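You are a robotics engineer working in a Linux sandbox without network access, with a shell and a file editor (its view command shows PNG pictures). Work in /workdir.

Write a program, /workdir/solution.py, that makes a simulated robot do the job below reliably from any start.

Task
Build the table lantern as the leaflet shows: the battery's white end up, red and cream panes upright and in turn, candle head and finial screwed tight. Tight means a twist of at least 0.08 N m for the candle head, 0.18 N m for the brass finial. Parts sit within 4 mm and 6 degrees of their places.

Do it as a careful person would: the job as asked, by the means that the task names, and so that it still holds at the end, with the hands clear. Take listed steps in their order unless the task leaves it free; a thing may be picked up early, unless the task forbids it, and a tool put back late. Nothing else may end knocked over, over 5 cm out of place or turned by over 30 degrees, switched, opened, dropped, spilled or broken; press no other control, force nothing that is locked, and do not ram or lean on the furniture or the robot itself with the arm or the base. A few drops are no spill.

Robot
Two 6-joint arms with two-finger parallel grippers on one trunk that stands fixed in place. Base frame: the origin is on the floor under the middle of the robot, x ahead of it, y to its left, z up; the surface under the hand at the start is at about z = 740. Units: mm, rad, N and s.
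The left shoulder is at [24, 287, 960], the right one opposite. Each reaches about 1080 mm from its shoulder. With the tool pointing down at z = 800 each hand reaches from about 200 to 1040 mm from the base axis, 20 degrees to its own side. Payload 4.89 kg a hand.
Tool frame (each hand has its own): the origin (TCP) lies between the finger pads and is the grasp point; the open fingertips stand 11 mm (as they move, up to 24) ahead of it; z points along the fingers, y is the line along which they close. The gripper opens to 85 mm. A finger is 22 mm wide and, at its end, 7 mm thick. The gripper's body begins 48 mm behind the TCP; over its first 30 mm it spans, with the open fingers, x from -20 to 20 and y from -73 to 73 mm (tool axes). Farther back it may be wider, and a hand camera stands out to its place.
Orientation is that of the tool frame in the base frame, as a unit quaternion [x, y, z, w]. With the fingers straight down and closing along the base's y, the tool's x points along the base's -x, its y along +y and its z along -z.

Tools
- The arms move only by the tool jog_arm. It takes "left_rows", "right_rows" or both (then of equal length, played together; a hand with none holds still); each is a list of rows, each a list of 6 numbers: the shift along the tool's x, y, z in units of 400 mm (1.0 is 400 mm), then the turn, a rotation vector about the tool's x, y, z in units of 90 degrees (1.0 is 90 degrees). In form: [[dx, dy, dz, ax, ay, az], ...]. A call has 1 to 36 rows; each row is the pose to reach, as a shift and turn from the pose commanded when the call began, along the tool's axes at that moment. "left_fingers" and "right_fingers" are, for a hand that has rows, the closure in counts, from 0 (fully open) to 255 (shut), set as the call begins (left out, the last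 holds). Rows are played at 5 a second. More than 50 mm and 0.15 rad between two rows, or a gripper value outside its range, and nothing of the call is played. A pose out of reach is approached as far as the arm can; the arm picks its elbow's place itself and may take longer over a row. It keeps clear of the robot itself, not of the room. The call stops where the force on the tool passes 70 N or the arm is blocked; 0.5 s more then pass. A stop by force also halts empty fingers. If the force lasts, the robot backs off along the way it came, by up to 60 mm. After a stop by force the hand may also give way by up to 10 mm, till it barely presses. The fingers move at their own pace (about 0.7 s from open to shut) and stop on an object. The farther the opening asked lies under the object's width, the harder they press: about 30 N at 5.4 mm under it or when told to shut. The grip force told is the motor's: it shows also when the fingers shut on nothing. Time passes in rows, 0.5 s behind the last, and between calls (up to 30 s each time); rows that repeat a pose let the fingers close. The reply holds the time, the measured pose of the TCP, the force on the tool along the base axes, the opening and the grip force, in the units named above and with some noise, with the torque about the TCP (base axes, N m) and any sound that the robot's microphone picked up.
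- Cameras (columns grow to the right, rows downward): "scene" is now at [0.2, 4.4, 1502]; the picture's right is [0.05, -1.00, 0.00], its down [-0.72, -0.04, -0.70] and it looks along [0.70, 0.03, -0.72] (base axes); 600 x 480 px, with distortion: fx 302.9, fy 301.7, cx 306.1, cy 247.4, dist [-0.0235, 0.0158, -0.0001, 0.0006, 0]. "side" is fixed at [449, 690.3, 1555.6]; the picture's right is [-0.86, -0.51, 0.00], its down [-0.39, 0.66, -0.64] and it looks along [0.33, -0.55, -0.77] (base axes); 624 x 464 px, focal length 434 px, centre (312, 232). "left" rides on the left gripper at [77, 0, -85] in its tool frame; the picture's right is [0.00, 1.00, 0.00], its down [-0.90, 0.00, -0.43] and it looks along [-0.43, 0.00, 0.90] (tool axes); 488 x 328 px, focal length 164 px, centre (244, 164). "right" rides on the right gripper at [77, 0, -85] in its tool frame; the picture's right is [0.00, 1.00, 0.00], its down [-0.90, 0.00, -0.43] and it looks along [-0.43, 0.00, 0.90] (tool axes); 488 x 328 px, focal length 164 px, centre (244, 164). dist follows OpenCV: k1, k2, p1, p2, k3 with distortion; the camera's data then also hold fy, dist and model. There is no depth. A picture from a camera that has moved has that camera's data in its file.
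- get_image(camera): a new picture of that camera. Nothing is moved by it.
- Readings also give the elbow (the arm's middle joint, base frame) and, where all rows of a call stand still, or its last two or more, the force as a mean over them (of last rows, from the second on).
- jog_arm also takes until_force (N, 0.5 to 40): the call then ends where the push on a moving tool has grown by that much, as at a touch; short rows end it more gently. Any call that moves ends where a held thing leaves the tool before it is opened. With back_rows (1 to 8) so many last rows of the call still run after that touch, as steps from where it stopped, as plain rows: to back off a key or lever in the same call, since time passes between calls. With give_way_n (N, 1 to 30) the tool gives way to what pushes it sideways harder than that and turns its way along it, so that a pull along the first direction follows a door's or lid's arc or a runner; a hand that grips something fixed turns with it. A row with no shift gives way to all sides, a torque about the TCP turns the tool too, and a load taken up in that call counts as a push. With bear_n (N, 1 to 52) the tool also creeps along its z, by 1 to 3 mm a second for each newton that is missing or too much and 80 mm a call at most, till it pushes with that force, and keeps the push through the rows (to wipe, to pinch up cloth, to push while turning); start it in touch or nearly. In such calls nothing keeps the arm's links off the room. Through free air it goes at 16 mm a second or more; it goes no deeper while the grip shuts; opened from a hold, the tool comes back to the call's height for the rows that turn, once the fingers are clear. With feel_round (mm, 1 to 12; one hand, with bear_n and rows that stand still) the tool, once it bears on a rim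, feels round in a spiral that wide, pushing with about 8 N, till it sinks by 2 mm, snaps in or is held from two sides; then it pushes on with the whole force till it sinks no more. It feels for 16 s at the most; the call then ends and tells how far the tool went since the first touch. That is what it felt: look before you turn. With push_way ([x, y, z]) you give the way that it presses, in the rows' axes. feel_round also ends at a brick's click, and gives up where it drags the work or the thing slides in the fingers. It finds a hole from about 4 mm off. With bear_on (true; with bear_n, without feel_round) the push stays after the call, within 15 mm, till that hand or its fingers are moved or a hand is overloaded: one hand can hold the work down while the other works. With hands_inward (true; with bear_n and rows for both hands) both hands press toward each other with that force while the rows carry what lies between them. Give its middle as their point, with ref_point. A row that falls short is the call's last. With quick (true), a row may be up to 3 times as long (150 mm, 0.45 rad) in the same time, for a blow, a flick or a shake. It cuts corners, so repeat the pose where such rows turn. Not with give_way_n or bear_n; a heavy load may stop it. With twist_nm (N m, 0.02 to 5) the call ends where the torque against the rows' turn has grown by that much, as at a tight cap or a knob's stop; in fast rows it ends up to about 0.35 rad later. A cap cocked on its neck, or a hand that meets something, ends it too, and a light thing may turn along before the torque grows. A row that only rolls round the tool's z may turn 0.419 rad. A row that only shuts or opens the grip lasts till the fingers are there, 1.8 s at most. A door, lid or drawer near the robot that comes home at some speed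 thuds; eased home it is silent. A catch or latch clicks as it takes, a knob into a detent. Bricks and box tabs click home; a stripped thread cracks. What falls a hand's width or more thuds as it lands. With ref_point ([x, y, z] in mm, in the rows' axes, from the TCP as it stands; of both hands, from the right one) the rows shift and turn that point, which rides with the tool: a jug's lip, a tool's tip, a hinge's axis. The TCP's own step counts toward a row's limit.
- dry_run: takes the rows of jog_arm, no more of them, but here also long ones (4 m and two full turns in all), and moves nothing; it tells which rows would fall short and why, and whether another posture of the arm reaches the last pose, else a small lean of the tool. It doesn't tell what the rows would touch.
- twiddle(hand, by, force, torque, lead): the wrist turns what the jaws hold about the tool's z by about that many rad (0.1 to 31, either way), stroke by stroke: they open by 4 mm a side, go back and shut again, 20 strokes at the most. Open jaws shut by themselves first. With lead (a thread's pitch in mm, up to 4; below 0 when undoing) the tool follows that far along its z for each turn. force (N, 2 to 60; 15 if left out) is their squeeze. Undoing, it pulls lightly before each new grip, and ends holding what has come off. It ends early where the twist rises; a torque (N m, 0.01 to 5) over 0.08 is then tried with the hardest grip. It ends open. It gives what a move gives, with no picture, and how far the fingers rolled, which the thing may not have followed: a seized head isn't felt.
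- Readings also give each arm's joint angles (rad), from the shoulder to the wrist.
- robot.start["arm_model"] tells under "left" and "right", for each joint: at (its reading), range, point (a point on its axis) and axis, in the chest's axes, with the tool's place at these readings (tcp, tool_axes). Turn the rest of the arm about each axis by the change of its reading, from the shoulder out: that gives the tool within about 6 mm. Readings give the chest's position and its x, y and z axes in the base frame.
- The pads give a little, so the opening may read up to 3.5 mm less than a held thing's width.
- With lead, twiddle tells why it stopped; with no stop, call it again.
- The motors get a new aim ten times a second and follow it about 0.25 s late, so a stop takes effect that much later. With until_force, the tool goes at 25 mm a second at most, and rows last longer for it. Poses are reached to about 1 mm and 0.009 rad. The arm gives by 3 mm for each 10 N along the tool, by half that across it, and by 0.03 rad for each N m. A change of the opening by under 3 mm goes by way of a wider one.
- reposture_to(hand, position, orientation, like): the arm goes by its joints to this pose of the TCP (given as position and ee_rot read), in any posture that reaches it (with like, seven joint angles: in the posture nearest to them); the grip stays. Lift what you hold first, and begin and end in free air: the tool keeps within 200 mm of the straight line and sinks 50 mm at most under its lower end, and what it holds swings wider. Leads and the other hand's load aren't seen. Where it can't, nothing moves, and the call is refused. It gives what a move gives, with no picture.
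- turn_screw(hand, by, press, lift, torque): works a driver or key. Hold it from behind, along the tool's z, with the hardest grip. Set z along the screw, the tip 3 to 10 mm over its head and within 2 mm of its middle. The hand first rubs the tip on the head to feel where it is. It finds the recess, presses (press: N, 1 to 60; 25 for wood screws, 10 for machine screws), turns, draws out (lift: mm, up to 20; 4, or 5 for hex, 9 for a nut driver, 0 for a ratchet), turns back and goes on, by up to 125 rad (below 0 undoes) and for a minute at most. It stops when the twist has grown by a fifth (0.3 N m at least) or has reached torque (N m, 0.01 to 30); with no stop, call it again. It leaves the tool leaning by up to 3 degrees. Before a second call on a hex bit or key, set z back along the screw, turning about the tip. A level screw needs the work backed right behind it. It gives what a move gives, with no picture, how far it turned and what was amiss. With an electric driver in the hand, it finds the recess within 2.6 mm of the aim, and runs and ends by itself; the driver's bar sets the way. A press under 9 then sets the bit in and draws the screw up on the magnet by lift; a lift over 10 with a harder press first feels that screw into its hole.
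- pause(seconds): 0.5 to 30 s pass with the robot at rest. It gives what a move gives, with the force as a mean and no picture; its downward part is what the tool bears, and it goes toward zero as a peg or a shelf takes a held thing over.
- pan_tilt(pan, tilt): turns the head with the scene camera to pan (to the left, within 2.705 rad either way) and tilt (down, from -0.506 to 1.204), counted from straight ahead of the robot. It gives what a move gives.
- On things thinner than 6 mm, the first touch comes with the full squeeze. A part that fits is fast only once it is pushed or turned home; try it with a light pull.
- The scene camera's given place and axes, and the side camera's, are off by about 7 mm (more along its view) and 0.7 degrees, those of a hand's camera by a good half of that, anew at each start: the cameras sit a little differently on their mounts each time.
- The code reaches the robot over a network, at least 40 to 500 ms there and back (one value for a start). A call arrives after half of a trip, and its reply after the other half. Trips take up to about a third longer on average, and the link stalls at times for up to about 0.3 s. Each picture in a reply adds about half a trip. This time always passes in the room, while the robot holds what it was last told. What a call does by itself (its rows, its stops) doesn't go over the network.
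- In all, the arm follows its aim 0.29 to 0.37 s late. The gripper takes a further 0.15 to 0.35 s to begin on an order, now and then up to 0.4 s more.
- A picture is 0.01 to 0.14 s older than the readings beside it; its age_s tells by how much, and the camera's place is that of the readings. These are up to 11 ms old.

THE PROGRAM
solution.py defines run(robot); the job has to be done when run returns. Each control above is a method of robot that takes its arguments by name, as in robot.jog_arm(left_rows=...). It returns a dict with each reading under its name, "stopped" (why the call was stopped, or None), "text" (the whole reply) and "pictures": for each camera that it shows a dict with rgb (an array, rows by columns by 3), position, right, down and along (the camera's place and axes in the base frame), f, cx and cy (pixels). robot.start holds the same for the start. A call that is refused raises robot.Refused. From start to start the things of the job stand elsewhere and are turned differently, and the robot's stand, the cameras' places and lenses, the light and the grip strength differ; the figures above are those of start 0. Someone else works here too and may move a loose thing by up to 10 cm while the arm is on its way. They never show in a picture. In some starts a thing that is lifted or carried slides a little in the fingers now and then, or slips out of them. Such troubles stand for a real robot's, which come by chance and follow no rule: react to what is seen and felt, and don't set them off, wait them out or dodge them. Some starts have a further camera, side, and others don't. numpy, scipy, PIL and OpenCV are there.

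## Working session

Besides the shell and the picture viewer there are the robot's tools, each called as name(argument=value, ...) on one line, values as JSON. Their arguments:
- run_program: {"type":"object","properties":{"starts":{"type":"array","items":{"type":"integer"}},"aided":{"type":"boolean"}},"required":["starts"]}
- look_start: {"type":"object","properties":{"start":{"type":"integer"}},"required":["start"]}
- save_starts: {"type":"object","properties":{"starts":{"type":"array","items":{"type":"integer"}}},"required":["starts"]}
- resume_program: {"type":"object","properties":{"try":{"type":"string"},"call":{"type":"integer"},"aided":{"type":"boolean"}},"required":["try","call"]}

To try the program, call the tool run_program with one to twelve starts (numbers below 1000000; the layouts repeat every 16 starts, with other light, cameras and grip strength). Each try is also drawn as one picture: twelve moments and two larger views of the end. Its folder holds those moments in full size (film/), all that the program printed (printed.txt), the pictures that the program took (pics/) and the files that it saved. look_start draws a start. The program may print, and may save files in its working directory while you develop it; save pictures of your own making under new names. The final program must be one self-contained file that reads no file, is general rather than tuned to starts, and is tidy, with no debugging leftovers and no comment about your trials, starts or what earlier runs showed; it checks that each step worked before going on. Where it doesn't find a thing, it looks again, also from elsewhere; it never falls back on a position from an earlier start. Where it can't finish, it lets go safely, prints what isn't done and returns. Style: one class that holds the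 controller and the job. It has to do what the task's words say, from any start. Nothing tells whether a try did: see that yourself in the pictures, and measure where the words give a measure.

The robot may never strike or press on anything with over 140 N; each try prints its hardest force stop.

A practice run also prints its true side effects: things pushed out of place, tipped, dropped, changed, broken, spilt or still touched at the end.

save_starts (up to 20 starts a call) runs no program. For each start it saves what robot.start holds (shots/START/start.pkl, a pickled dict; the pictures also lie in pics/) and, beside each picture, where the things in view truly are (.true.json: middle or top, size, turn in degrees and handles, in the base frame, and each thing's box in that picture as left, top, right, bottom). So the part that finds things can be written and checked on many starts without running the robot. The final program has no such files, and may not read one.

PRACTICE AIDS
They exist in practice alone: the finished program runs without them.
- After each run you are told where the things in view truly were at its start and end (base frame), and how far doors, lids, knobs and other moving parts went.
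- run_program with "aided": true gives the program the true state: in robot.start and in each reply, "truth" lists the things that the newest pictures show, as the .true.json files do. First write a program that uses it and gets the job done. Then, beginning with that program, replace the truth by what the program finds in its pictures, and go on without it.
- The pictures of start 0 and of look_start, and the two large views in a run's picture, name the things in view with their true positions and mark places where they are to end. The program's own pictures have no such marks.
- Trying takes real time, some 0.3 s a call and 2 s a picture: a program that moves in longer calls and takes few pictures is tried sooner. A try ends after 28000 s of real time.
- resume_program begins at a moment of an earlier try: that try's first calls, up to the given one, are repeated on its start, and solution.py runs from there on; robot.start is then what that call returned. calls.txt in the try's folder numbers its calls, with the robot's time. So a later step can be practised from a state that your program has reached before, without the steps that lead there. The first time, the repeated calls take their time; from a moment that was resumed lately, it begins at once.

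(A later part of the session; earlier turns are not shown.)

```bash
cd /workdir; ls; wc -l src/*.py; cat build.py; cat src/a_geometry.py
```

```text
build.py
c1.py
cal0.py
cal1.py
crop.py
dv.py
full.py
lens0.pkl
lg.py
lib0.py
lib1.py
m1.py
m2.py
m3.py
m4.py
mont.py
mount0_left.npy
mount0_right.npy
pics
runs
s1.py
s2.py
s3.py
s4.py
s5.py
s5a.py
s6.py
shots
show.py
solution.py
src
src_v1
src_v2
start0
sv.py
sx.py
t1.py
t10.py
t11.py
t12.py
t13.py
t14.py
t15.py
t16.py
t17.py
t18.py
t19.py
t2.py
t20.py
t21.py
t3.py
t4.py
t5.py
t6.py
t7.py
t8.py
t9.py
truth.py
v
vis0.py
  424 src/a_geometry.py
  380 src/b_vision.py
  986 src/c_controller.py
   75 src/dev.py
 1865 total
import sys,pickle
# usage: build.py script.py [run mark]
src=''.join(open(f'src/{n}.py').read() for n in ('a_geometry','b_vision','c_controller'))
if sys.argv[1]=='final':
    import re
    open('solution.py','w').write(src+open('src/run.py').read()); sys.exit()
state=None
if len(sys.argv)>2:
    call,state=pickle.load(open(f'runs/{sys.argv[2]}/log.pkl','rb'))['marks'][sys.argv[3]]; print('resume at call',call)
open('solution.py','w').write(src+open('src/dev.py').read()+f'\n\nSTATE = {state!r}\n\n\n'+open(sys.argv[1]).read())
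"""Builds the table lantern in the leaflet's order, by sight and by touch.

Every part has a small 3D model. Parts are found by their colours, measured by fitting the model's
edges to the hand cameras' pictures, and measured again in the fingers before they are set in.
Lengths are in mm, angles in degrees, and poses are 4x4 matrices in the robot's base frame.
"""
import functools
import itertools
from types import SimpleNamespace as Record

import cv2
import numpy as np
from scipy import ndimage
from scipy.spatial import ConvexHull
from scipy.spatial.transform import Rotation

TABLE = 740.0
TABLE_SIZE = np.array([690.0, 1277.0])
HANDS = ("left", "right")
UP = np.array([0.0, 0.0, 1.0])


# ---------------------------------------------------------------- poses

def shift(x=0.0, y=0.0, z=0.0):
    pose = np.eye(4)
    pose[:3, 3] = x, y, z
    return pose


def twist(offset, rotvec):
    pose = shift(*offset)
    pose[:3, :3] = Rotation.from_rotvec(rotvec).as_matrix()
    return pose


def turn(axis, degrees):
    return twist((0, 0, 0), np.eye(3)["xyz".index(axis)] * np.radians(degrees))


def upright(x, y, z, yaw=0.0):
    return shift(x, y, z) @ turn("z", yaw)


def inverse(pose):
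    return np.linalg.inv(pose)


def carry(pose, points):
    return np.asarray(points, float) @ pose[:3, :3].T + pose[:3, 3]


def rotvec_of(pose):
    return Rotation.from_matrix(pose[:3, :3]).as_rotvec()


def yaw_of(pose):
    return np.degrees(np.arctan2(-pose[0, 1], pose[1, 1]))


def lean_of(pose):
    return np.degrees(np.arccos(np.clip(pose[2, 2], -1, 1)))


def standing(pose):
    return lean_of(pose) < 25


def wrap(degrees, period=360.0):
    return (degrees + period / 2) % period - period / 2


def unit(vectors):
    return vectors / np.maximum(np.linalg.norm(vectors, axis=-1, keepdims=True), 1e-9)


def ramp(values, low, high):
    return np.clip((values - low) / (high - low), 0, 1)


def nudged(pose, step, pivot):
    """The pose shifted by step[:3] and turned about a pivot by the rotation vector step[3:]."""
    return twist(pivot + step[:3], step[3:]) @ shift(*-pivot) @ pose


def downward(yaw=0.0, tilt=0.0):
    """Tool axes with the fingers down, tilted away from the side that the camera is on."""
    return turn("z", yaw) @ turn("y", 180 - tilt)


# ---------------------------------------------------------------- models

def ring(sides, radius, z):
    angles = np.arange(sides) * 2 * np.pi / sides
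    return np.c_[radius * np.cos(angles), radius * np.sin(angles), np.full(sides, float(z))]


def lathe(sides, *profile):
    """The rings of a convex solid round the z axis, from (radius, z) pairs."""
    return np.array([ring(sides, radius, z) for radius, z in profile])


def prism(outline, *heights):
    return np.array([[(x, y, z) for x, y in outline] for z in heights], float)


def box(length, width, bottom, top):
    x, y = length / 2, width / 2
    return prism([(x, y), (-x, y), (-x, -y), (x, -y)], bottom, top)


def mirrored(half):
    """An outline from its half on the side of positive y."""
    return list(half) + [(x, -y) for x, y in reversed(half) if y > 0]


def planes_of(points):
    return np.unique(ConvexHull(np.reshape(points, (-1, 3))).equations.round(4), axis=0)


def surface_points(solid, step):
    """Points all over a convex body's surface."""
    corners = solid.reshape(-1, 3)
    points = []
    for a, b, c in corners[ConvexHull(corners).simplices]:
        count = int(max(np.linalg.norm(b - a), np.linalg.norm(c - a), np.linalg.norm(c - b)) / step) + 1
        points += [a + (b - a) * i / count + (c - a) * j / count
                   for i in range(count + 1) for j in range(count + 1 - i)]
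    points = np.array(points)
    return points[np.unique((points / step * 1.5).round(), axis=0, return_index=True)[1]]


def edges_of(rings):
    """The edges of a solid as (start, end, normal of one face, normal of the other)."""
    along = np.roll(rings, -1, axis=1)
    faces = unit(np.cross(along[:-1] - rings[:-1], rings[1:] - rings[:-1]))
    caps = np.broadcast_to(unit(np.cross(rings[0], along[0]).sum(axis=0)), rings[:1].shape)
    stack = np.concatenate([-caps, faces, caps])
    rims = np.stack([rings, along, stack[:-1], stack[1:]], axis=2)
    rails = np.stack([rings[:-1], rings[1:], faces, np.roll(faces, 1, axis=1)], axis=2)
    return np.concatenate([rims.reshape(-1, 4, 3), rails.reshape(-1, 4, 3)])


def outline_edges(loop):
    up = np.broadcast_to(UP, loop.shape)
    return np.stack([loop, np.roll(loop, -1, axis=0), up, up], axis=1)


def model(bodies=(), marks=(), fill=(), hollow=(), steps=(6, 6), period=0, colours=()):
    """A part's model.

    bodies are convex and show their edges, fill is convex and shows none, hollow bodies give
    edges alone, and marks are outlines on top faces. Level and upright edges are sampled at the
    two steps. The part looks the same after a turn by period (0: after any turn). Each entry of
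    colours names a material, points that show it, and a weight (below 0: they don't show it).
    """
    samples = []
    edges = [edges_of(body) for body in [*bodies, *hollow]] + [outline_edges(m) for m in marks]
    for start, end, one, other in np.concatenate(edges):
        count = max(1, int(np.linalg.norm(end - start) / steps[int(start[2] != end[2])]))
        samples += [(start + (end - start) * (k + 0.5) / count, unit(end - start), one, other)
                    for k in range(count)]
    points, tangents, one, other = np.array(samples).transpose(1, 0, 2)
    solids = [solid.reshape(-1, 3) for solid in [*bodies, *fill]]
    corners = np.concatenate(solids)
    return Record(points=points, tangents=tangents, one=one, other=other, period=period,
                  colours=list(colours), solids=solids, planes=[planes_of(s) for s in solids],
                  skin=np.concatenate([surface_points(solid, 12) for solid in solids]),
                  height=corners[:, 2].max(), radius=np.hypot(*corners[:, :2].T).max())


def carried_planes(shape, pose):
    back = inverse(pose)
    return [planes @ back for planes in shape.planes]


def middle_of(shape, pose):
    return carry(pose, (0, 0, shape.height / 2))


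def flipped(shape, pose):
    """The pose with the part's two ends swapped."""
    return pose @ shift(z=shape.height) @ turn("x", 180)


def resting(shape, pose):
    """The pose, tipped and lowered so that the part rests on the table with its lowest face."""
    corners = np.concatenate(shape.solids)
    normals = planes_of(corners)[:, :3] @ pose[:3, :3].T
    tip = np.cross(normals[normals[:, 2].argmin()], -UP)
    pose = nudged(pose, np.r_[0, 0, 0, unit(tip) * np.arcsin(np.linalg.norm(tip))], middle_of(shape, pose))
    return shift(z=TABLE - carry(pose, corners)[:, 2].min()) @ pose


def lying(shape, pose):
    """The pose of the part when it is laid on its side."""
    across = unit(np.cross(UP, pose[:3, 2])) if abs(pose[2, 2]) < 0.9 else pose[:3, 0]
    step = np.r_[0, 0, 0, across * np.radians(90 - lean_of(pose))]
    return resting(shape, nudged(pose, step, middle_of(shape, pose)))


def assembly(frame, members):
    """One model of a frame and the parts in it, which are given as (model, pose in the frame)."""
    members = [(frame, np.eye(4)), *members]
    whole = Record(**vars(frame))
    for field in ("points", "skin"):
        setattr(whole, field, np.concatenate([carry(pose, getattr(shape, field))
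                                              for shape, pose in members]))
    for field in ("tangents", "one", "other"):
        setattr(whole, field, np.concatenate([getattr(shape, field) @ pose[:3, :3].T
                                              for shape, pose in members]))
    whole.planes = [planes for shape, pose in members for planes in carried_planes(shape, pose)]
    top = max((index for index, (shape, _) in enumerate(members) if shape.radius > 50), default=0)
    whole.colours = [(colour, carry(pose, probes), weight / (len(members) - 1 if index > top else 1))
                     for index, (shape, pose) in enumerate(members) if index >= top
                     for colour, probes, weight in shape.colours]
    whole.height = whole.skin[:, 2].max()
    return whole


def disc(radii, z, sides=6):
    return np.concatenate([ring(sides, radius, z) for radius in radii])


def post_model(side=14.45, thick=12.7, lip=3.6, slot=5.0, depth=5.8, height=142.2, **facts):
    """A post is the corner of a hexagonal wall, with a groove for a pane at either end."""
    apex, along, inward = np.array([9.1, 0]), np.array([-0.5, 0.866]), np.array([-0.866, -0.5])
    end, outer, floor, back, inner, heel = (
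        tuple(apex + along * (side - deep) + inward * across) for deep, across in
        ((0, 0), (0, lip), (depth, lip), (depth, lip + slot), (0, lip + slot), (0, thick)))
    wing = [tuple(apex), end, outer, floor]
    pieces = [wing, [(x, -y) for x, y in wing], mirrored([tuple(apex), floor, back]),
              mirrored([back, inner, heel])]
    outline = mirrored([tuple(apex), end, outer, floor, back, inner, heel])
    return model(fill=[prism(piece, 0, height) for piece in pieces],
                 hollow=[prism(outline, 0, height)], steps=(1.8, 12), period=360, **facts)


SOCKET = prism(mirrored([(81.0, 0), (73.3, 13.9), (60.6, 6.7)]), 24)[0]
POST_RACK = [upright(x, y, 6, 180) for x in (-27, 27) for y in (-70, 0, 70)]
PANE_RACK = [upright(0, y, 6) for y in (87.5, 52.5, 17.5, -17.5, -52.5, -87.5)]
POST_SEATS = [turn("z", 60 * k) @ shift(70.4, 0, 10) for k in range(6)]
PANE_SEATS = [turn("z", 30 + 60 * k) @ shift(63, 0, 26) @ turn("z", 90) for k in range(6)]
LEAFLET_LEAN = turn("y", 28)

MODELS = {
    "base": model(
        [lathe(6, (95, 2.7), (95, 24)), lathe(24, (12.5, 30), (12.5, 64.7))],
        [carry(turn("z", 60 * k), SOCKET) for k in range(6)] + [ring(16, 7.9, 64.7)],
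        [lathe(16, (21.5, 24), (21.5, 28), (19, 30)), lathe(6, (80, 0), (80, 3))], period=60,
        colours=[("wood", disc((45, 86), 24), 1), ("brass", disc((16,), 30), 0.6),
                 ("wood", carry(turn("z", 30), disc((100,), 12)), -0.6)]),
    "crown": model(
        [lathe(6, (92, 0), (92, 18)), lathe(6, (13.5, 18), (13.5, 61))],
        fill=[lathe(8, (3.5, 61), (3.5, 78))], period=60,
        colours=[("wood", disc((18, 45, 65, 84), 18), 1), ("brass", disc((16,), 30), -1),
                 ("wood", carry(turn("z", 30), disc((98,), 10)), -0.6)]),
    "roof": model(
        [lathe(6, (102, 3.5), (102, 6)), lathe(6, (26.4, 33), (26.4, 46))], [ring(6, 14.6, 46)],
        [lathe(6, (90, 0), (99, 6), (60, 15)), lathe(6, (60, 15), (26, 33))], period=60,
        colours=[("green", carry(turn("z", 15), disc((50, 80), 12, 12)), 1),
                 ("green", carry(turn("z", 30), disc((104,), 0)), -0.6)]),
    "battery": model(
        [lathe(16, (7, 0), (7, 34)), lathe(16, (7, 34), (7, 48))], steps=(3, 4),
        colours=[("blue", np.array([(0, 0, 8), (0, 0, 16), (0, 0, 24)]), 1),
                 ("blue", disc((28,), 16), -1)]),
    "candle head": model(
        [lathe(24, (17, 0), (17, 40))], fill=[lathe(8, (2, 40), (4.6, 49), (0.5, 64))],
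        colours=[("white", disc((11,), 40), 1), ("white", disc((34,), 30, 10), -1),
                 ("paper", disc((34,), 30, 10), -1)]),
    "chimney": model(
        [lathe(24, (26.5, 0), (26.5, 99.5))], [ring(24, 23, 99.5)],
        colours=[("frost", np.concatenate([disc((14,), z) for z in (15, 50, 85)]), 1),
                 ("frost", disc((70,), 50, 10), -1)]),
    "finial": model(
        [lathe(24, (18, 0), (18, 3), (13, 7)), lathe(24, (13, 7), (13, 20), (5, 26))],
        fill=[lathe(8, (5, 26), (6.5, 29), (1, 35))],
        colours=[("brass", disc((0, 9), 12), 1), ("brass", disc((34,), 8, 10), -1),
                 ("wood", disc((34,), 8, 10), -1), ("pine", disc((34,), 8, 10), -0.5)]),
    "post": post_model(colours=[("wood", np.array([(0, 0, z) for z in range(35, 140, 20)]), 1)]),
    "pane": model(
        [box(60, 4, 0, 125)], steps=(1.3, 8), period=180,
        colours=[("yellow", np.array([(x, 0, 124) for x in (-20, 0, 20)]), 1),
                 ("red", np.array([(x, 0, z) for x in (-20, 20) for z in (40, 100)]), 0.5)]),
    "post rack": model(
        [box(98.5, 200.4, 0, 30.5)], [carry(seat, ring(16, 14.7, 24.5)) for seat in POST_RACK],
        steps=(8, 12), period=180,
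        colours=[("pine", box(80, 70, 30, 30)[0], 0.5), ("pine", box(86, 186, 30, 30)[0], 0.5)]),
    "pane rack": model(
        [box(79.6, 214.2, 0, 28.4)], [carry(seat, box(63, 5.6, 22.4, 22.4)[0]) for seat in PANE_RACK],
        steps=(8, 12), period=180,
        colours=[("pine", np.array([(x, y, 26) for x in (-35, 35)
                                    for y in range(-100, 101, 40)]), 1),
                 ("pine", box(60, 250, 10, 10)[0], -0.5)]),
    "block": model(
        [box(52.5, 52.5, 0, 25)], period=90,
        colours=[("pine", box(34, 34, 25, 25)[0], 1), ("pine", disc((55,), 10, 10), -1)]),
    "leaflet": model(
        [carry(LEAFLET_LEAN, box(2, 420, 0, 300))], steps=(15, 15), period=360,
        colours=[("paper", carry(LEAFLET_LEAN, [(0, y, z) for y in range(-200, 201, 50)
                                                for z in (12, 95, 185, 285)]), 1),
                 ("paper", np.array([(-22, y, 0) for y in range(-200, 201, 50)]), -0.6),
                 ("paper", carry(LEAFLET_LEAN, [(0, y, z) for y in (-232, 232)
                                                for z in (10, 40, 70)]), -0.5)]),
}


def rod(materials, radius, bottom, top):
    """Points inside a round piece, which show one of the materials, and points round it."""
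    heights = np.linspace(bottom + 3, top - 3, 5)
    outside = [ring(5, radius + 9, z) for z in heights[::2]]
    outside += [ring(4, radius / 2, z) for z in (bottom - 8, top + 8)]
    return [(materials, np.concatenate([ring(3, radius / 2, z) for z in heights]), 1),
            (materials, np.concatenate(outside), -1)]


def sheet(xs, zs):
    return np.array([(x, 0, z) for x in xs for z in zs], float)


# How the parts that can topple look from any side, as (materials, points, weight).
PANE_COLOURS = ("red", "green", "yellow", "white")
LOOKS = {
    "battery": rod(("blue",), 7, 0, 34) + [(("white", "paper", "frost"), disc((3,), 42, 3), 0.3)],
    "candle head": rod(("white", "paper"), 17, 0, 40) + [(("brass", "wood"), sheet([0], (47, 50, 53)), 0.5)],
    "chimney": rod(("frost", "paper", "white"), 26.5, 0, 99.5),
    "finial": rod(("brass",), 14, 0, 30),
    "post": rod(("wood",), 9, 0, 142),
    "pane": [(PANE_COLOURS, sheet((-22, 0, 22), (3, 25, 50, 75, 100, 122)), 1),
             (PANE_COLOURS, np.r_[sheet((-39, 39), (10, 45, 80, 115)), sheet((-20, 0, 20), (-9, 134))], -1)],
}


# ---------------------------------------------------------------- arms and hands

SHOULDERS = {"left": np.array([60.0, 420.0, 960.0]), "right": np.array([60.0, -420.0, 960.0])}
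PARKED = {"left": shift(430, 540, 1120) @ downward(), "right": shift(430, -540, 1120) @ downward()}
CAMERA_MOUNT = shift(76.6, 0, -84.7) @ turn("y", -25.51) @ turn("z", 90)


def fingertips(opening):
    """How far the fingertips stand ahead of the tool's origin."""
    return np.sqrt(57.15 ** 2 - (opening / 2 - 5.6) ** 2) - 32.6


def hand_solids(opening):
    """Convex bodies that cover the gripper, in the tool's frame."""
    inner, tip = opening / 2, fingertips(opening)
    knuckle = -70 - 25 * (opening / 85) ** 2
    finger = [(11.5, [(inner, tip), (inner + 7, tip), (inner + 13, tip - 7), (inner + 13, tip - 38),
                      (inner, tip - 38)]),
              (14, [(inner, tip - 37), (inner + 14, tip - 37), (inner + 33, tip - 46),
                    (70, knuckle), (30, -95), (inner, tip - 50)]),
              (19.5, [(inner + 1, tip - 46), (inner + 12, tip - 42), (22, -90), (6, -85)])]
    solids = [np.array([(x, side * y, z) for x in (-half, half) for y, z in outline])
              for half, outline in finger for side in (-1, 1)]
    return solids + [box(40, 76, -100, -48), lathe(12, (39, -280), (39, -95)),
                     carry(shift(-45), box(26, 38, -124, -80)),
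                     carry(shift(68), box(62, 32, -122, -80))]


def hidden(points, eye, planes, grow):
    """Which points a convex body, grown by a margin, hides from the eye."""
    start = points @ planes[:, :3].T + planes[:, 3] - grow
    rate = (eye - points) @ planes[:, :3].T
    crossing = -start / np.where(np.abs(rate) < 1e-9, 1e-9, rate)
    enters = np.where(rate < 0, crossing, 0).max(axis=1)
    leaves = np.where(rate >= 0, crossing, 1).min(axis=1)
    return np.maximum(enters, 0) < np.minimum(leaves, 1)


@functools.lru_cache(maxsize=None)
def hand_skin(opening):
    """Points on the gripper, and the room that each of them stands for."""
    solids = hand_solids(opening)
    steps = [4] * 2 + [7] * 5 + [14] * (len(solids) - 7)
    skins = [surface_points(solid, step) for solid, step in zip(solids, steps)]
    return np.concatenate(skins), np.repeat(np.array(steps) / 2 - 2, [len(skin) for skin in skins])


def posture(hand, pose):
    """For a pose of the tool: the arm's spare reach, the last joint's roll, the wrist's joints."""
    side = 1 if hand == "left" else -1
    wrist = carry(pose, (0, 0, -242)) - SHOULDERS[hand]
    heading = np.arctan2(wrist[1], wrist[0]) + side * np.arcsin(min(134 / np.hypot(*wrist[:2]), 1))
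    across = np.array([-np.sin(heading), np.cos(heading), 0.0])
    link = unit(np.cross(pose[:3, 2], across))
    joints = np.array([wrist, wrist - 100 * link, wrist - 100 * link + side * 134 * across])
    return Record(spare=797 - np.linalg.norm(joints[2]), heading=np.degrees(heading),
                  roll=np.degrees(np.arctan2(-link @ pose[:3, 1], -link @ pose[:3, 0])),
                  joints=joints + SHOULDERS[hand])


def within_reach(hand, pose):
    """The pose, drawn in toward the shoulder as far as the arm needs."""
    inward = unit((SHOULDERS[hand] - pose[:3, 3]) * (1, 1, 0))
    for _ in range(3):
        pose = shift(*inward * max(0.0, 2 - posture(hand, pose).spare)) @ pose
    return pose


def straight_way(hand, start, goal, step):
    """Poses from start to goal, eased at both ends, turning the way that the wrist allows."""
    first, last = posture(hand, start), posture(hand, goal)
    spin = wrap(yaw_of(goal) - yaw_of(start))
    spin += 360 * round((last.roll + last.heading - first.roll - first.heading - spin) / 360)
    rest = rotvec_of(inverse(turn("z", spin) @ start) @ goal)
    offset = goal[:3, 3] - start[:3, 3]
    rows = max(np.linalg.norm(offset) / step, (np.radians(abs(spin)) + np.linalg.norm(rest)) / 0.14)
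    count = int(rows) + (3 if rows > 1 else 1)
    paces = np.minimum(np.minimum(np.arange(count), np.arange(count)[::-1]) + 1, 3)
    paces = paces if count > 4 else np.ones(count)
    return [nudged(start, np.r_[offset * t, 0, 0, np.radians(spin) * t], start[:3, 3])
            @ twist((0, 0, 0), rest * t) for t in np.cumsum(paces) / paces.sum()]


def clearance(points, room, solids):
    """The least distance from points, less the room round each, to convex solids."""
    if not solids:
        return np.inf
    planes = np.concatenate(solids)
    firsts = np.cumsum([0] + [len(solid) for solid in solids[:-1]])
    outside = np.maximum.reduceat(planes[:, :3] @ points.T + planes[:, 3:], firsts)
    return (outside - room).min()
```

```bash
cd /workdir; cat src/b_vision.py
```

```text
# ---------------------------------------------------------------- pictures

def make_view(picture, lens, opening):
    """A hand camera's picture. Its lens record holds the corrections that calibration finds."""
    axes = np.array([picture["right"], picture["down"], picture["along"]], float).T
    told = twist(picture["position"], Rotation.from_matrix(axes).as_rotvec())
    rgb = cv2.GaussianBlur(np.asarray(picture["rgb"], np.float32), (0, 0), 0.6)
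    return Record(rgb=rgb, told=told, tool=told @ inverse(CAMERA_MOUNT), lens=lens, f=picture["f"],
                  centre=np.array([picture["cx"], picture["cy"]]) - 0.5, maps=None,
                  gripper=[planes_of(solid) for solid in hand_solids(opening)[:7]])


def camera_of(view):
    return view.told @ twist(view.lens.error[:3], view.lens.error[3:6])


def project(view, points):
    local = carry(inverse(camera_of(view)), points)
    focal = view.f * (1 + view.lens.error[6])
    return focal * local[..., :2] / np.maximum(local[..., 2:], 1.0) + view.centre


def in_picture(view, pixels, border=3):
    size = np.array(view.rgb.shape[1::-1])
    return ((pixels > border) & (pixels < size - 1 - border)).all(axis=-1)


def behind_gripper(view, points, grow):
    to_tool = inverse(view.tool)
    local, eye = carry(to_tool, points), carry(to_tool, camera_of(view)[:3, 3])
    return np.any([hidden(local, eye, planes, grow) for planes in view.gripper], axis=0)


def colour_maps(view):
    """How much each pixel looks like each material, judged against the table's own colour."""
    if view.maps is not None:
        return view.maps
    rows, columns = np.mgrid[:view.rgb.shape[0]:2, :view.rgb.shape[1]:2]
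    rays = np.dstack([(columns - view.centre[0]) / view.f, (rows - view.centre[1]) / view.f,
                      np.ones(rows.shape)])
    covered = behind_gripper(view, carry(camera_of(view), 400 * rays.reshape(-1, 3)), 4)
    covered = cv2.resize(covered.reshape(rows.shape).astype(np.uint8), view.rgb.shape[1::-1])
    if view.lens.white is None:
        grid = np.array(list(itertools.product(range(600, 950, 10), range(-300, 600, 10), [TABLE])))
        pixels = project(view, grid)
        column, row = pixels[in_picture(view, pixels)].astype(int).T
        seen = view.rgb[row, column][covered[row, column] == 0]
        view.lens.white = np.median(seen[seen[:, 1] > 0.85 * np.median(seen[:, 1])], axis=0)
    red, light, blue = np.log((view.rgb + 6) / (view.lens.white + 6)).transpose(2, 0, 1)
    warm, sunny = red - light, light - blue
    table = (ramp(np.abs(warm), 0.1, 0.06) * ramp(np.abs(sunny - 0.05), 0.16, 0.11)
             * ramp(light, -0.8, -0.6) * (1 - covered))
    contrast = light - cv2.blur(light * table, (71, 71)) / (cv2.blur(table, (71, 71)) + 1e-3)
    plain = ramp(np.abs(warm), 0.14, 0.07)
    wood = np.maximum(ramp(warm - sunny, 0.1, 0.28), ramp(warm, 0.38, 0.55) * ramp(sunny, 0.8, 0.6))
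    view.maps = {
        "wood": wood * ramp(warm, 0.02, 0.1),
        "red": ramp(warm, 0.6, 1.0),
        "green": ramp(-warm, 0.15, 0.35) * ramp(sunny, -0.4, -0.25),
        "blue": ramp(-warm - sunny, 0.2, 0.55) * ramp(-sunny, 0.1, 0.22) * ramp(-warm, 0.04, 0.12),
        "brass": ramp(sunny - warm, 0.2, 0.5) * ramp(warm, -0.1, 0),
        "yellow": ramp(sunny, 0.15, 0.35) * ramp(light, -0.7, -0.35),
        "pine": ramp(warm, 0.07, 0.15) * ramp(sunny, 0.04, 0.14) * (1 - wood),
        "white": ramp(contrast, 0.06, 0.22) * plain * ramp(np.abs(sunny + 0.02), 0.2, 0.1),
        "frost": ramp(-contrast, 0.04, 0.16) * plain * ramp(np.abs(sunny + 0.1), 0.16, 0.08)
        * ramp(light, -1.0, -0.8),
        "paper": ramp(-sunny, 0.06, 0.12) * plain * ramp(light, -0.5, -0.25),
        "table": table,
        "open": 1.0 - covered}
    view.maps = {name: values.astype(np.float32) for name, values in view.maps.items()}
    return view.maps


def sample(picture, pixels):
    return cv2.remap(picture, pixels.astype(np.float32), None, cv2.INTER_LINEAR)


def without(view, solids):
    """The view with what these convex bodies (given by their corners) cover ruled out."""
    maps = dict(colour_maps(view))
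    maps["open"] = maps["open"].copy()
    for corners in solids:
        if (carry(inverse(camera_of(view)), corners)[:, 2] > 20).all():
            outline = cv2.convexHull(project(view, corners).round().astype(np.int32))
            cv2.fillConvexPoly(maps["open"], outline, 0.0)
    return Record(**{**vars(view), "maps": maps})


def colour_score(shape, places, axes, views):
    """How well the colours in the views agree with a part at each of these places."""
    score = 0.0
    for colour, probes, weight in shape.colours:
        points = places[:, None] + probes @ axes[:3, :3].T
        total = count = 0.0
        for view in views:
            maps, pixels = colour_maps(view), project(view, points)
            seen = sample(maps["open"], pixels)
            total += (seen * sample(maps[colour], pixels)).sum(axis=1)
            count += seen.sum(axis=1)
        score += weight * total / np.maximum(count, min(1.5, 0.5 * len(views)) * len(probes))
    return score / sum(weight for _, _, weight in shape.colours if weight > 0)


def colour_candidates(shape, heading, views, allowed, count):
    """The best places on the table for a part turned about so, by colour, as (score, pose)."""
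    step = float(np.clip(shape.radius / 8, 4, 14))
    xs, ys = np.arange(440, 1200, step), np.arange(-620, 860, step)
    places = np.stack(np.meshgrid(xs, ys, [TABLE]), axis=-1).reshape(-1, 3)
    places = places[allowed(places)]
    if not len(places):
        return []
    yaws = heading + (np.zeros(1) if not shape.period else np.arange(-30, 30, 7.5)
                      if shape.period == 60 else np.arange(-36, 37, 6))
    scores = np.array([np.concatenate([colour_score(shape, chunk, turn("z", yaw), views) for chunk
                                       in np.array_split(places, len(places) // 8000 + 1)])
                       for yaw in yaws])
    best, found = scores.max(axis=0), []
    for _ in range(count):
        index = best.argmax()
        place, yaw, score = places[index], yaws[scores[:, index].argmax()], best[index]
        nearby = place + np.mgrid[-3:4, -3:4, :1].reshape(3, -1).T * step / 3
        for angle in yaw + np.arange(-4.5, 5, 1.5) if shape.period else [0]:
            finer = colour_score(shape, nearby, turn("z", angle), views)
            if finer.max() > score:
                place, yaw, score = nearby[finer.argmax()], angle, finer.max()
        found.append((score, upright(*place, yaw)))
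        best = np.where(np.linalg.norm(places - place, axis=1) < shape.radius + 25, -9, best)
    return found


def evidence(points, views, materials):
    """How surely all the views that can see these points show one of the materials there."""
    value, count = 1.0, 0
    for view in views:
        maps, pixels = colour_maps(view), project(view, points)
        seen = sample(maps["open"], pixels) > 0.5
        shown = sample(np.max([maps[material] for material in materials], axis=0), pixels)
        value, count = np.minimum(value, np.where(seen, shown, 1.0)), count + seen
    return np.where(count > 1, value, 0.3)


def looks_score(looks, poses, views):
    """How well the colours in the views agree with a part in each of these poses."""
    return sum(weight * evidence(probes @ poses[:, :3, :3].transpose(0, 2, 1) + poses[:, None, :3, 3],
                                 views, materials).mean(axis=1) for materials, probes, weight in looks)


def toppled_candidates(shape, looks, views, low, high, count):
    """The poses, however the part may lie, that agree best with the colours between two corners."""
    random, (materials, inside, _) = np.random.default_rng(0), looks[0]
    seeds = np.dstack([random.uniform(low, high, (900, 900, 2)), TABLE + 220 * random.random((900, 900)) ** 2.5])
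    seeds = seeds[evidence(seeds, views, materials) > 0.45]
    if not len(seeds):
        return []

    def merit(poses):
        lowest = (poses[:, 2, :3] @ np.concatenate(shape.solids).T).min(axis=1) + poses[:, 2, 3] - TABLE
        return looks_score(looks, poses, views) - ramp(-lowest, 4, 12) - 0.1 * ramp(lowest, 3, 10)

    size = 24000
    angles = np.c_[random.uniform(0, 360, size), random.choice([0, 90, 90, 180], size), np.zeros(size)]
    poses = np.tile(np.eye(4), (size, 1, 1))
    poses[:, :3, :3] = Rotation.from_euler("ZXZ", angles, degrees=True).as_matrix()
    poses[::3, :3, :3] = Rotation.random(size // 3, 0).as_matrix()
    anchors = inside[random.integers(len(inside), size=size), :, None]
    poses[:, :3, 3] = seeds[random.integers(len(seeds), size=size)] - (poses[:, :3, :3] @ anchors)[..., 0]
    poses, centre = poses[np.argsort(-merit(poses))[:200]], shift(z=shape.height / 2)
    for reach in (6, 4, 3, 2, 1.5, 1):
        steps = np.tile(np.eye(4), (len(poses) * 16, 1, 1))
        noise = random.normal(size=(len(steps), 6)) * reach * (np.arange(len(steps)) % 16 > 0)[:, None]
        steps[:, :3, 3] = noise[:, :3]
        steps[:, :3, :3] = Rotation.from_rotvec(noise[:, 3:] * 1.5 / shape.height).as_matrix()
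        tries = np.repeat(poses, 16, axis=0) @ centre @ steps @ inverse(centre)
        poses = tries[merit(tries).reshape(-1, 16).argmax(axis=1) + 16 * np.arange(len(poses))]
    scores, middles, found = merit(poses), (poses @ centre)[:, :3, 3], []
    while len(found) < count and scores.max() > 0.12:
        best = scores.argmax()
        found.append(poses[best])
        scores[(np.linalg.norm(middles - middles[best], axis=1) < shape.height / 2)
               & (np.abs(poses[:, :3, 2] @ poses[best, :3, 2]) > 0.8)] = 0
    return found


def picture_is_upright(pose, views):
    """Whether a pane in this pose has its blossoms or leaves, which fill the upper half, on top."""
    face, moment = sheet(range(-20, 21, 2), range(14, 112, 2)), 0.0
    for view in views:
        pixels = project(view, carry(pose, face))[None]
        red, green, _ = sample(view.rgb, pixels)[0].T + 10
        seen = sample(colour_maps(view)["open"], pixels)[0] > 0.5
        if seen.mean() > 0.9:
            motif = np.abs(np.log(red / green) - np.median(np.log(red / green)))
            moment += (motif * seen) @ (face[:, 2] - face[:, 2].mean())
    return moment >= 0


GRID = np.mgrid[400:1250:5, -700:950:5, TABLE:TABLE + 1].transpose(1, 2, 3, 0)[:, :, 0]


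def on_grid(values, places):
    cells = np.rint((places[..., :2] - GRID[0, 0, :2]) / 5).astype(int)
    cells = np.clip(cells, 0, np.array(values.shape) - 1)
    return values[cells[..., 0], cells[..., 1]]


def away(place):
    """For each cell of the grid, its level distance from a place."""
    return np.linalg.norm(GRID[..., :2] - place[:2], axis=-1)


def table_corner(views):
    """The near right corner of the table top, from where the views show it bare."""
    seen = np.max([sample(colour_maps(view)["table"], project(view, GRID)) for view in views], axis=0)
    labels = ndimage.label(ndimage.binary_opening(seen > 0.5, np.ones((3, 3))))[0]
    middle = labels[(np.abs(GRID[..., :2] - (780, 100)) < (180, 400)).all(axis=-1)]
    bare = labels == np.bincount(middle[middle > 0]).argmax()
    near = [GRID[column.argmax(), 0, 0] for column in bare.T[np.abs(GRID[0, :, 1]) < 350] if column.any()]
    right = [GRID[0, row.argmax(), 1] for row in bare[np.abs(GRID[:, 0, 0] - 800) < 170] if row.any()]
    return np.array([np.percentile(near, 30), np.median(right)])


def depth_inside(cells):
    """For each cell of the grid, how far it lies inside a region; below 0 outside."""
    return 5 * (ndimage.distance_transform_edt(cells) - ndimage.distance_transform_edt(~cells))


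# ---------------------------------------------------------------- fitting models to edges

def visible_edges(shape, pose, view, others):
    """The model's edge samples that this view shows: points, pixels, and normals in the picture."""
    eye = camera_of(view)[:3, 3]
    own_eye = carry(inverse(pose), eye)
    one = ((own_eye - shape.points) * shape.one).sum(axis=1) > 0
    other = ((own_eye - shape.points) * shape.other).sum(axis=1) > 0
    bend = (shape.one * shape.other).sum(axis=1)
    chosen = np.flatnonzero((one != other) | (one & other & ((bend < 0.8) | (bend > 0.9999))))
    for planes in shape.planes:
        chosen = chosen[~hidden(shape.points[chosen], own_eye, planes, -0.4)]
    points = carry(pose, shape.points[chosen])
    keep = in_picture(view, project(view, points)) & ~behind_gripper(view, points, 2.5)
    for planes in others:
        keep[keep] = ~hidden(points[keep], eye, planes, 0.3)
    chosen, points = chosen[keep], points[keep]
    pixels = project(view, points)
    along = project(view, points + shape.tangents[chosen] @ pose[:3, :3].T) - pixels
    return Record(view=view, points=points, pixels=pixels, normals=unit(along)[:, ::-1] * (-1, 1),
                  weight=np.minimum(np.linalg.norm(along, axis=1) * 1.6, 1.0)
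                  * np.where((one != other)[chosen], 1.0, 0.5))


def edge_profiles(edges, reach):
    """Edge strength across each sample: offsets in pixels, raw slope, and a share from 0 to 1."""
    offsets = np.arange(-reach - 0.5, reach + 0.51, 0.25)
    across = edges.pixels[:, None] + edges.normals[:, None] * offsets[:, None]
    along = edges.normals[:, None, ::-1] * (1, -1)
    colour = np.mean([cv2.remap(edges.view.rgb, (across + k * along).astype(np.float32), None,
                                cv2.INTER_CUBIC, borderMode=cv2.BORDER_REPLICATE)
                      for k in (-1, 0, 1)], axis=0)
    slope = np.linalg.norm(colour[:, 4:] - colour[:, :-4], axis=2)
    relative = (slope / (colour[:, 2:-2].mean(axis=2) + 30)) ** 2
    return offsets[2:-2], slope, relative / (relative + 0.09 ** 2)


def edge_offsets(edges, reach):
    """Where the picture's edge lies from each sample, in pixels, and how clear it is."""
    offsets, slope, share = edge_profiles(edges, reach + 0.5)
    peaks = (slope[:, 1:-1] >= slope[:, :-2]) & (slope[:, 1:-1] > slope[:, 2:])
    liking = peaks * slope[:, 1:-1] * np.exp(-(offsets[1:-1] / reach) ** 2)
    rows, best = np.arange(len(slope)), liking.argmax(axis=1) + 1
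    before, peak, after = (slope[rows, best + k] for k in (-1, 0, 1))
    between = 0.5 * (before - after) / np.minimum(before - 2 * peak + after, -1e-6)
    return offsets[best] + 0.25 * np.clip(between, -1, 1), share[rows, best] * peaks.any(axis=1)


def edge_weights(edges, offsets, share, reach):
    return edges.weight * share / (1 + (offsets / (0.3 * reach)) ** 2) / 0.6 ** 2


def edge_jacobians(edges, pivot):
    """How the samples move across their edges with the part's pose and with the lens error."""
    view, camera = edges.view, camera_of(edges.view)
    local = carry(inverse(camera), edges.points)
    outward = ((edges.pixels - view.centre) * edges.normals).sum(axis=1, keepdims=True)
    slope = np.c_[view.f * edges.normals, -outward] / local[:, 2:]
    world = slope @ camera[:3, :3].T
    return (np.c_[world, np.cross(edges.points - pivot, world)],
            np.c_[-slope, np.cross(slope, local), outward])


def freedom(x=0.0, y=0.0, z=0.0, roll=0.0, pitch=0.0, yaw=0.0, axes=np.eye(4)):
    """How far a pose may be off along and about some axes, as a matrix of standard steps."""
    spread = np.r_[x, y, z, np.radians([roll, pitch, yaw])]
    return np.kron(np.eye(2), axes[:3, :3]) * spread


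def search_pose(shape, pose, views, spread, pivot, others, random):
    """The pose within the spread at which the model's edges meet the most edges in the views."""
    sets = [visible_edges(shape, pose, view, others) for view in views]
    sets = [edges for edges in sets if len(edges.points)]
    if not sets:
        return np.zeros(6)
    moves = np.concatenate([edge_jacobians(edges, pivot)[0] for edges in sets]) @ spread
    reach = float(np.clip(np.ceil(2.5 * np.linalg.norm(moves, axis=1).max()), 2, 30))
    share = np.concatenate([edge_profiles(edges, reach)[2] * 1.5 * edges.weight[:, None]
                            for edges in sets])
    share = (share - 0.7 * ndimage.uniform_filter1d(share, 21, axis=1)) / len(share)
    tries, rows = np.zeros((1, 6)), np.arange(len(share))
    for scale, count in ((1.1, 2500), (0.3, 800), (0.1, 400)):
        tries = np.r_[tries, tries[random.integers(len(tries), size=count)]
                      + random.normal(size=(count, 6)) * scale * spread.any(axis=0)]
        columns = np.clip(np.rint((tries @ moves.T + reach) * 4).astype(int), 0, share.shape[1] - 1)
        scores = share[rows, columns].sum(axis=1) - 0.004 * (tries ** 2).sum(axis=1)
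        tries = tries[np.argsort(-scores)[:12]]
    return spread @ tries[0]


def edges_met(edges, offsets, share):
    return (edges.weight * ramp(share, 0.1, 0.4) * ramp(np.abs(offsets), 1.3, 0.6)).sum()


def height_support(shape, pose, view, others):
    """Of the model's edges that tell its height, the share that the view shows at this pose."""
    edges = visible_edges(shape, pose, view, others)
    if not len(edges.points):
        return 0.0
    edges.weight = edges.weight * edge_jacobians(edges, pose[:3, 3])[0][:, 2] ** 2
    return edges_met(edges, *edge_offsets(edges, 1.5)) / (edges.weight.sum() + 1)


def fit_pose(shape, pose, views, spread, others=(), pivot=(0, 0, 0), search=True):
    """Fits a model to the views. Gives the pose, the share of its edges found, and its doubt."""
    random = np.random.default_rng(0)
    pivot, step = carry(pose, pivot), np.zeros(6)
    for scale in (1.0, 0.35) if search else ():
        step += search_pose(shape, nudged(pose, step, pivot), views, spread * scale,
                            pivot + step[:3], others, random)
    amount, support, seen = np.linalg.pinv(spread) @ step, 0.0, 0
    for reach in (2.5, 2.0, 1.5, 1.5):
        step = spread @ amount
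        normal, pull, found, total = np.eye(6), -amount, 0.0, 0.0
        for view in views:
            edges = visible_edges(shape, nudged(pose, step, pivot), view, others)
            if len(edges.points):
                offsets, share = edge_offsets(edges, reach)
                moves = edge_jacobians(edges, pivot + step[:3])[0] @ spread
                weights = edge_weights(edges, offsets, share, reach)
                normal += moves.T @ (moves * weights[:, None])
                pull += moves.T @ (offsets * weights)
                found += edges_met(edges, offsets, share)
                total += edges.weight.sum()
        amount = amount + np.linalg.solve(normal, pull)
        support, seen = found / max(total, 6.0), total
    return Record(pose=nudged(pose, spread @ amount, pivot), support=support, seen=seen,
                  doubt=spread @ np.linalg.solve(normal, spread.T))


def calibrate(shape, pose, views, others):
    """Adjusts the lenses' errors and a part's place together to fit the views; gives the place."""
    lenses = list({id(view.lens): view.lens for view in views}.values())
    stiffness = np.tile(np.array([3, 3, 3, 0.006, 0.006, 0.006, 0.01]) ** -2.0, len(lenses))
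    for reach in (7, 6, 5, 4, 4, 3, 3, 2.5, 2, 2, 1.5, 1.5, 1.5):
        normal = np.diag(np.r_[stiffness, 0.01, 0.01, 100])
        pull = np.r_[-stiffness * np.concatenate([lens.error for lens in lenses]), 0, 0, 0]
        for view in views:
            edges = visible_edges(shape, pose, view, others)
            if len(edges.points):
                offsets, share = edge_offsets(edges, reach)
                by_pose, by_lens = edge_jacobians(edges, pose[:3, 3])
                moves = np.hstack([by_lens * (lens is view.lens) for lens in lenses]
                                  + [by_pose[:, (0, 1, 5)]])
                weights = edge_weights(edges, offsets, share, reach)
                normal += moves.T @ (moves * weights[:, None])
                pull += moves.T @ (offsets * weights)
        *changes, x, y, yaw = np.linalg.solve(normal, pull)
        for lens, change in zip(lenses, np.reshape(changes, (-1, 7))):
            lens.error = lens.error + change
        pose = nudged(pose, np.array([x, y, 0, 0, 0, yaw]), pose[:3, 3])
    return pose
```

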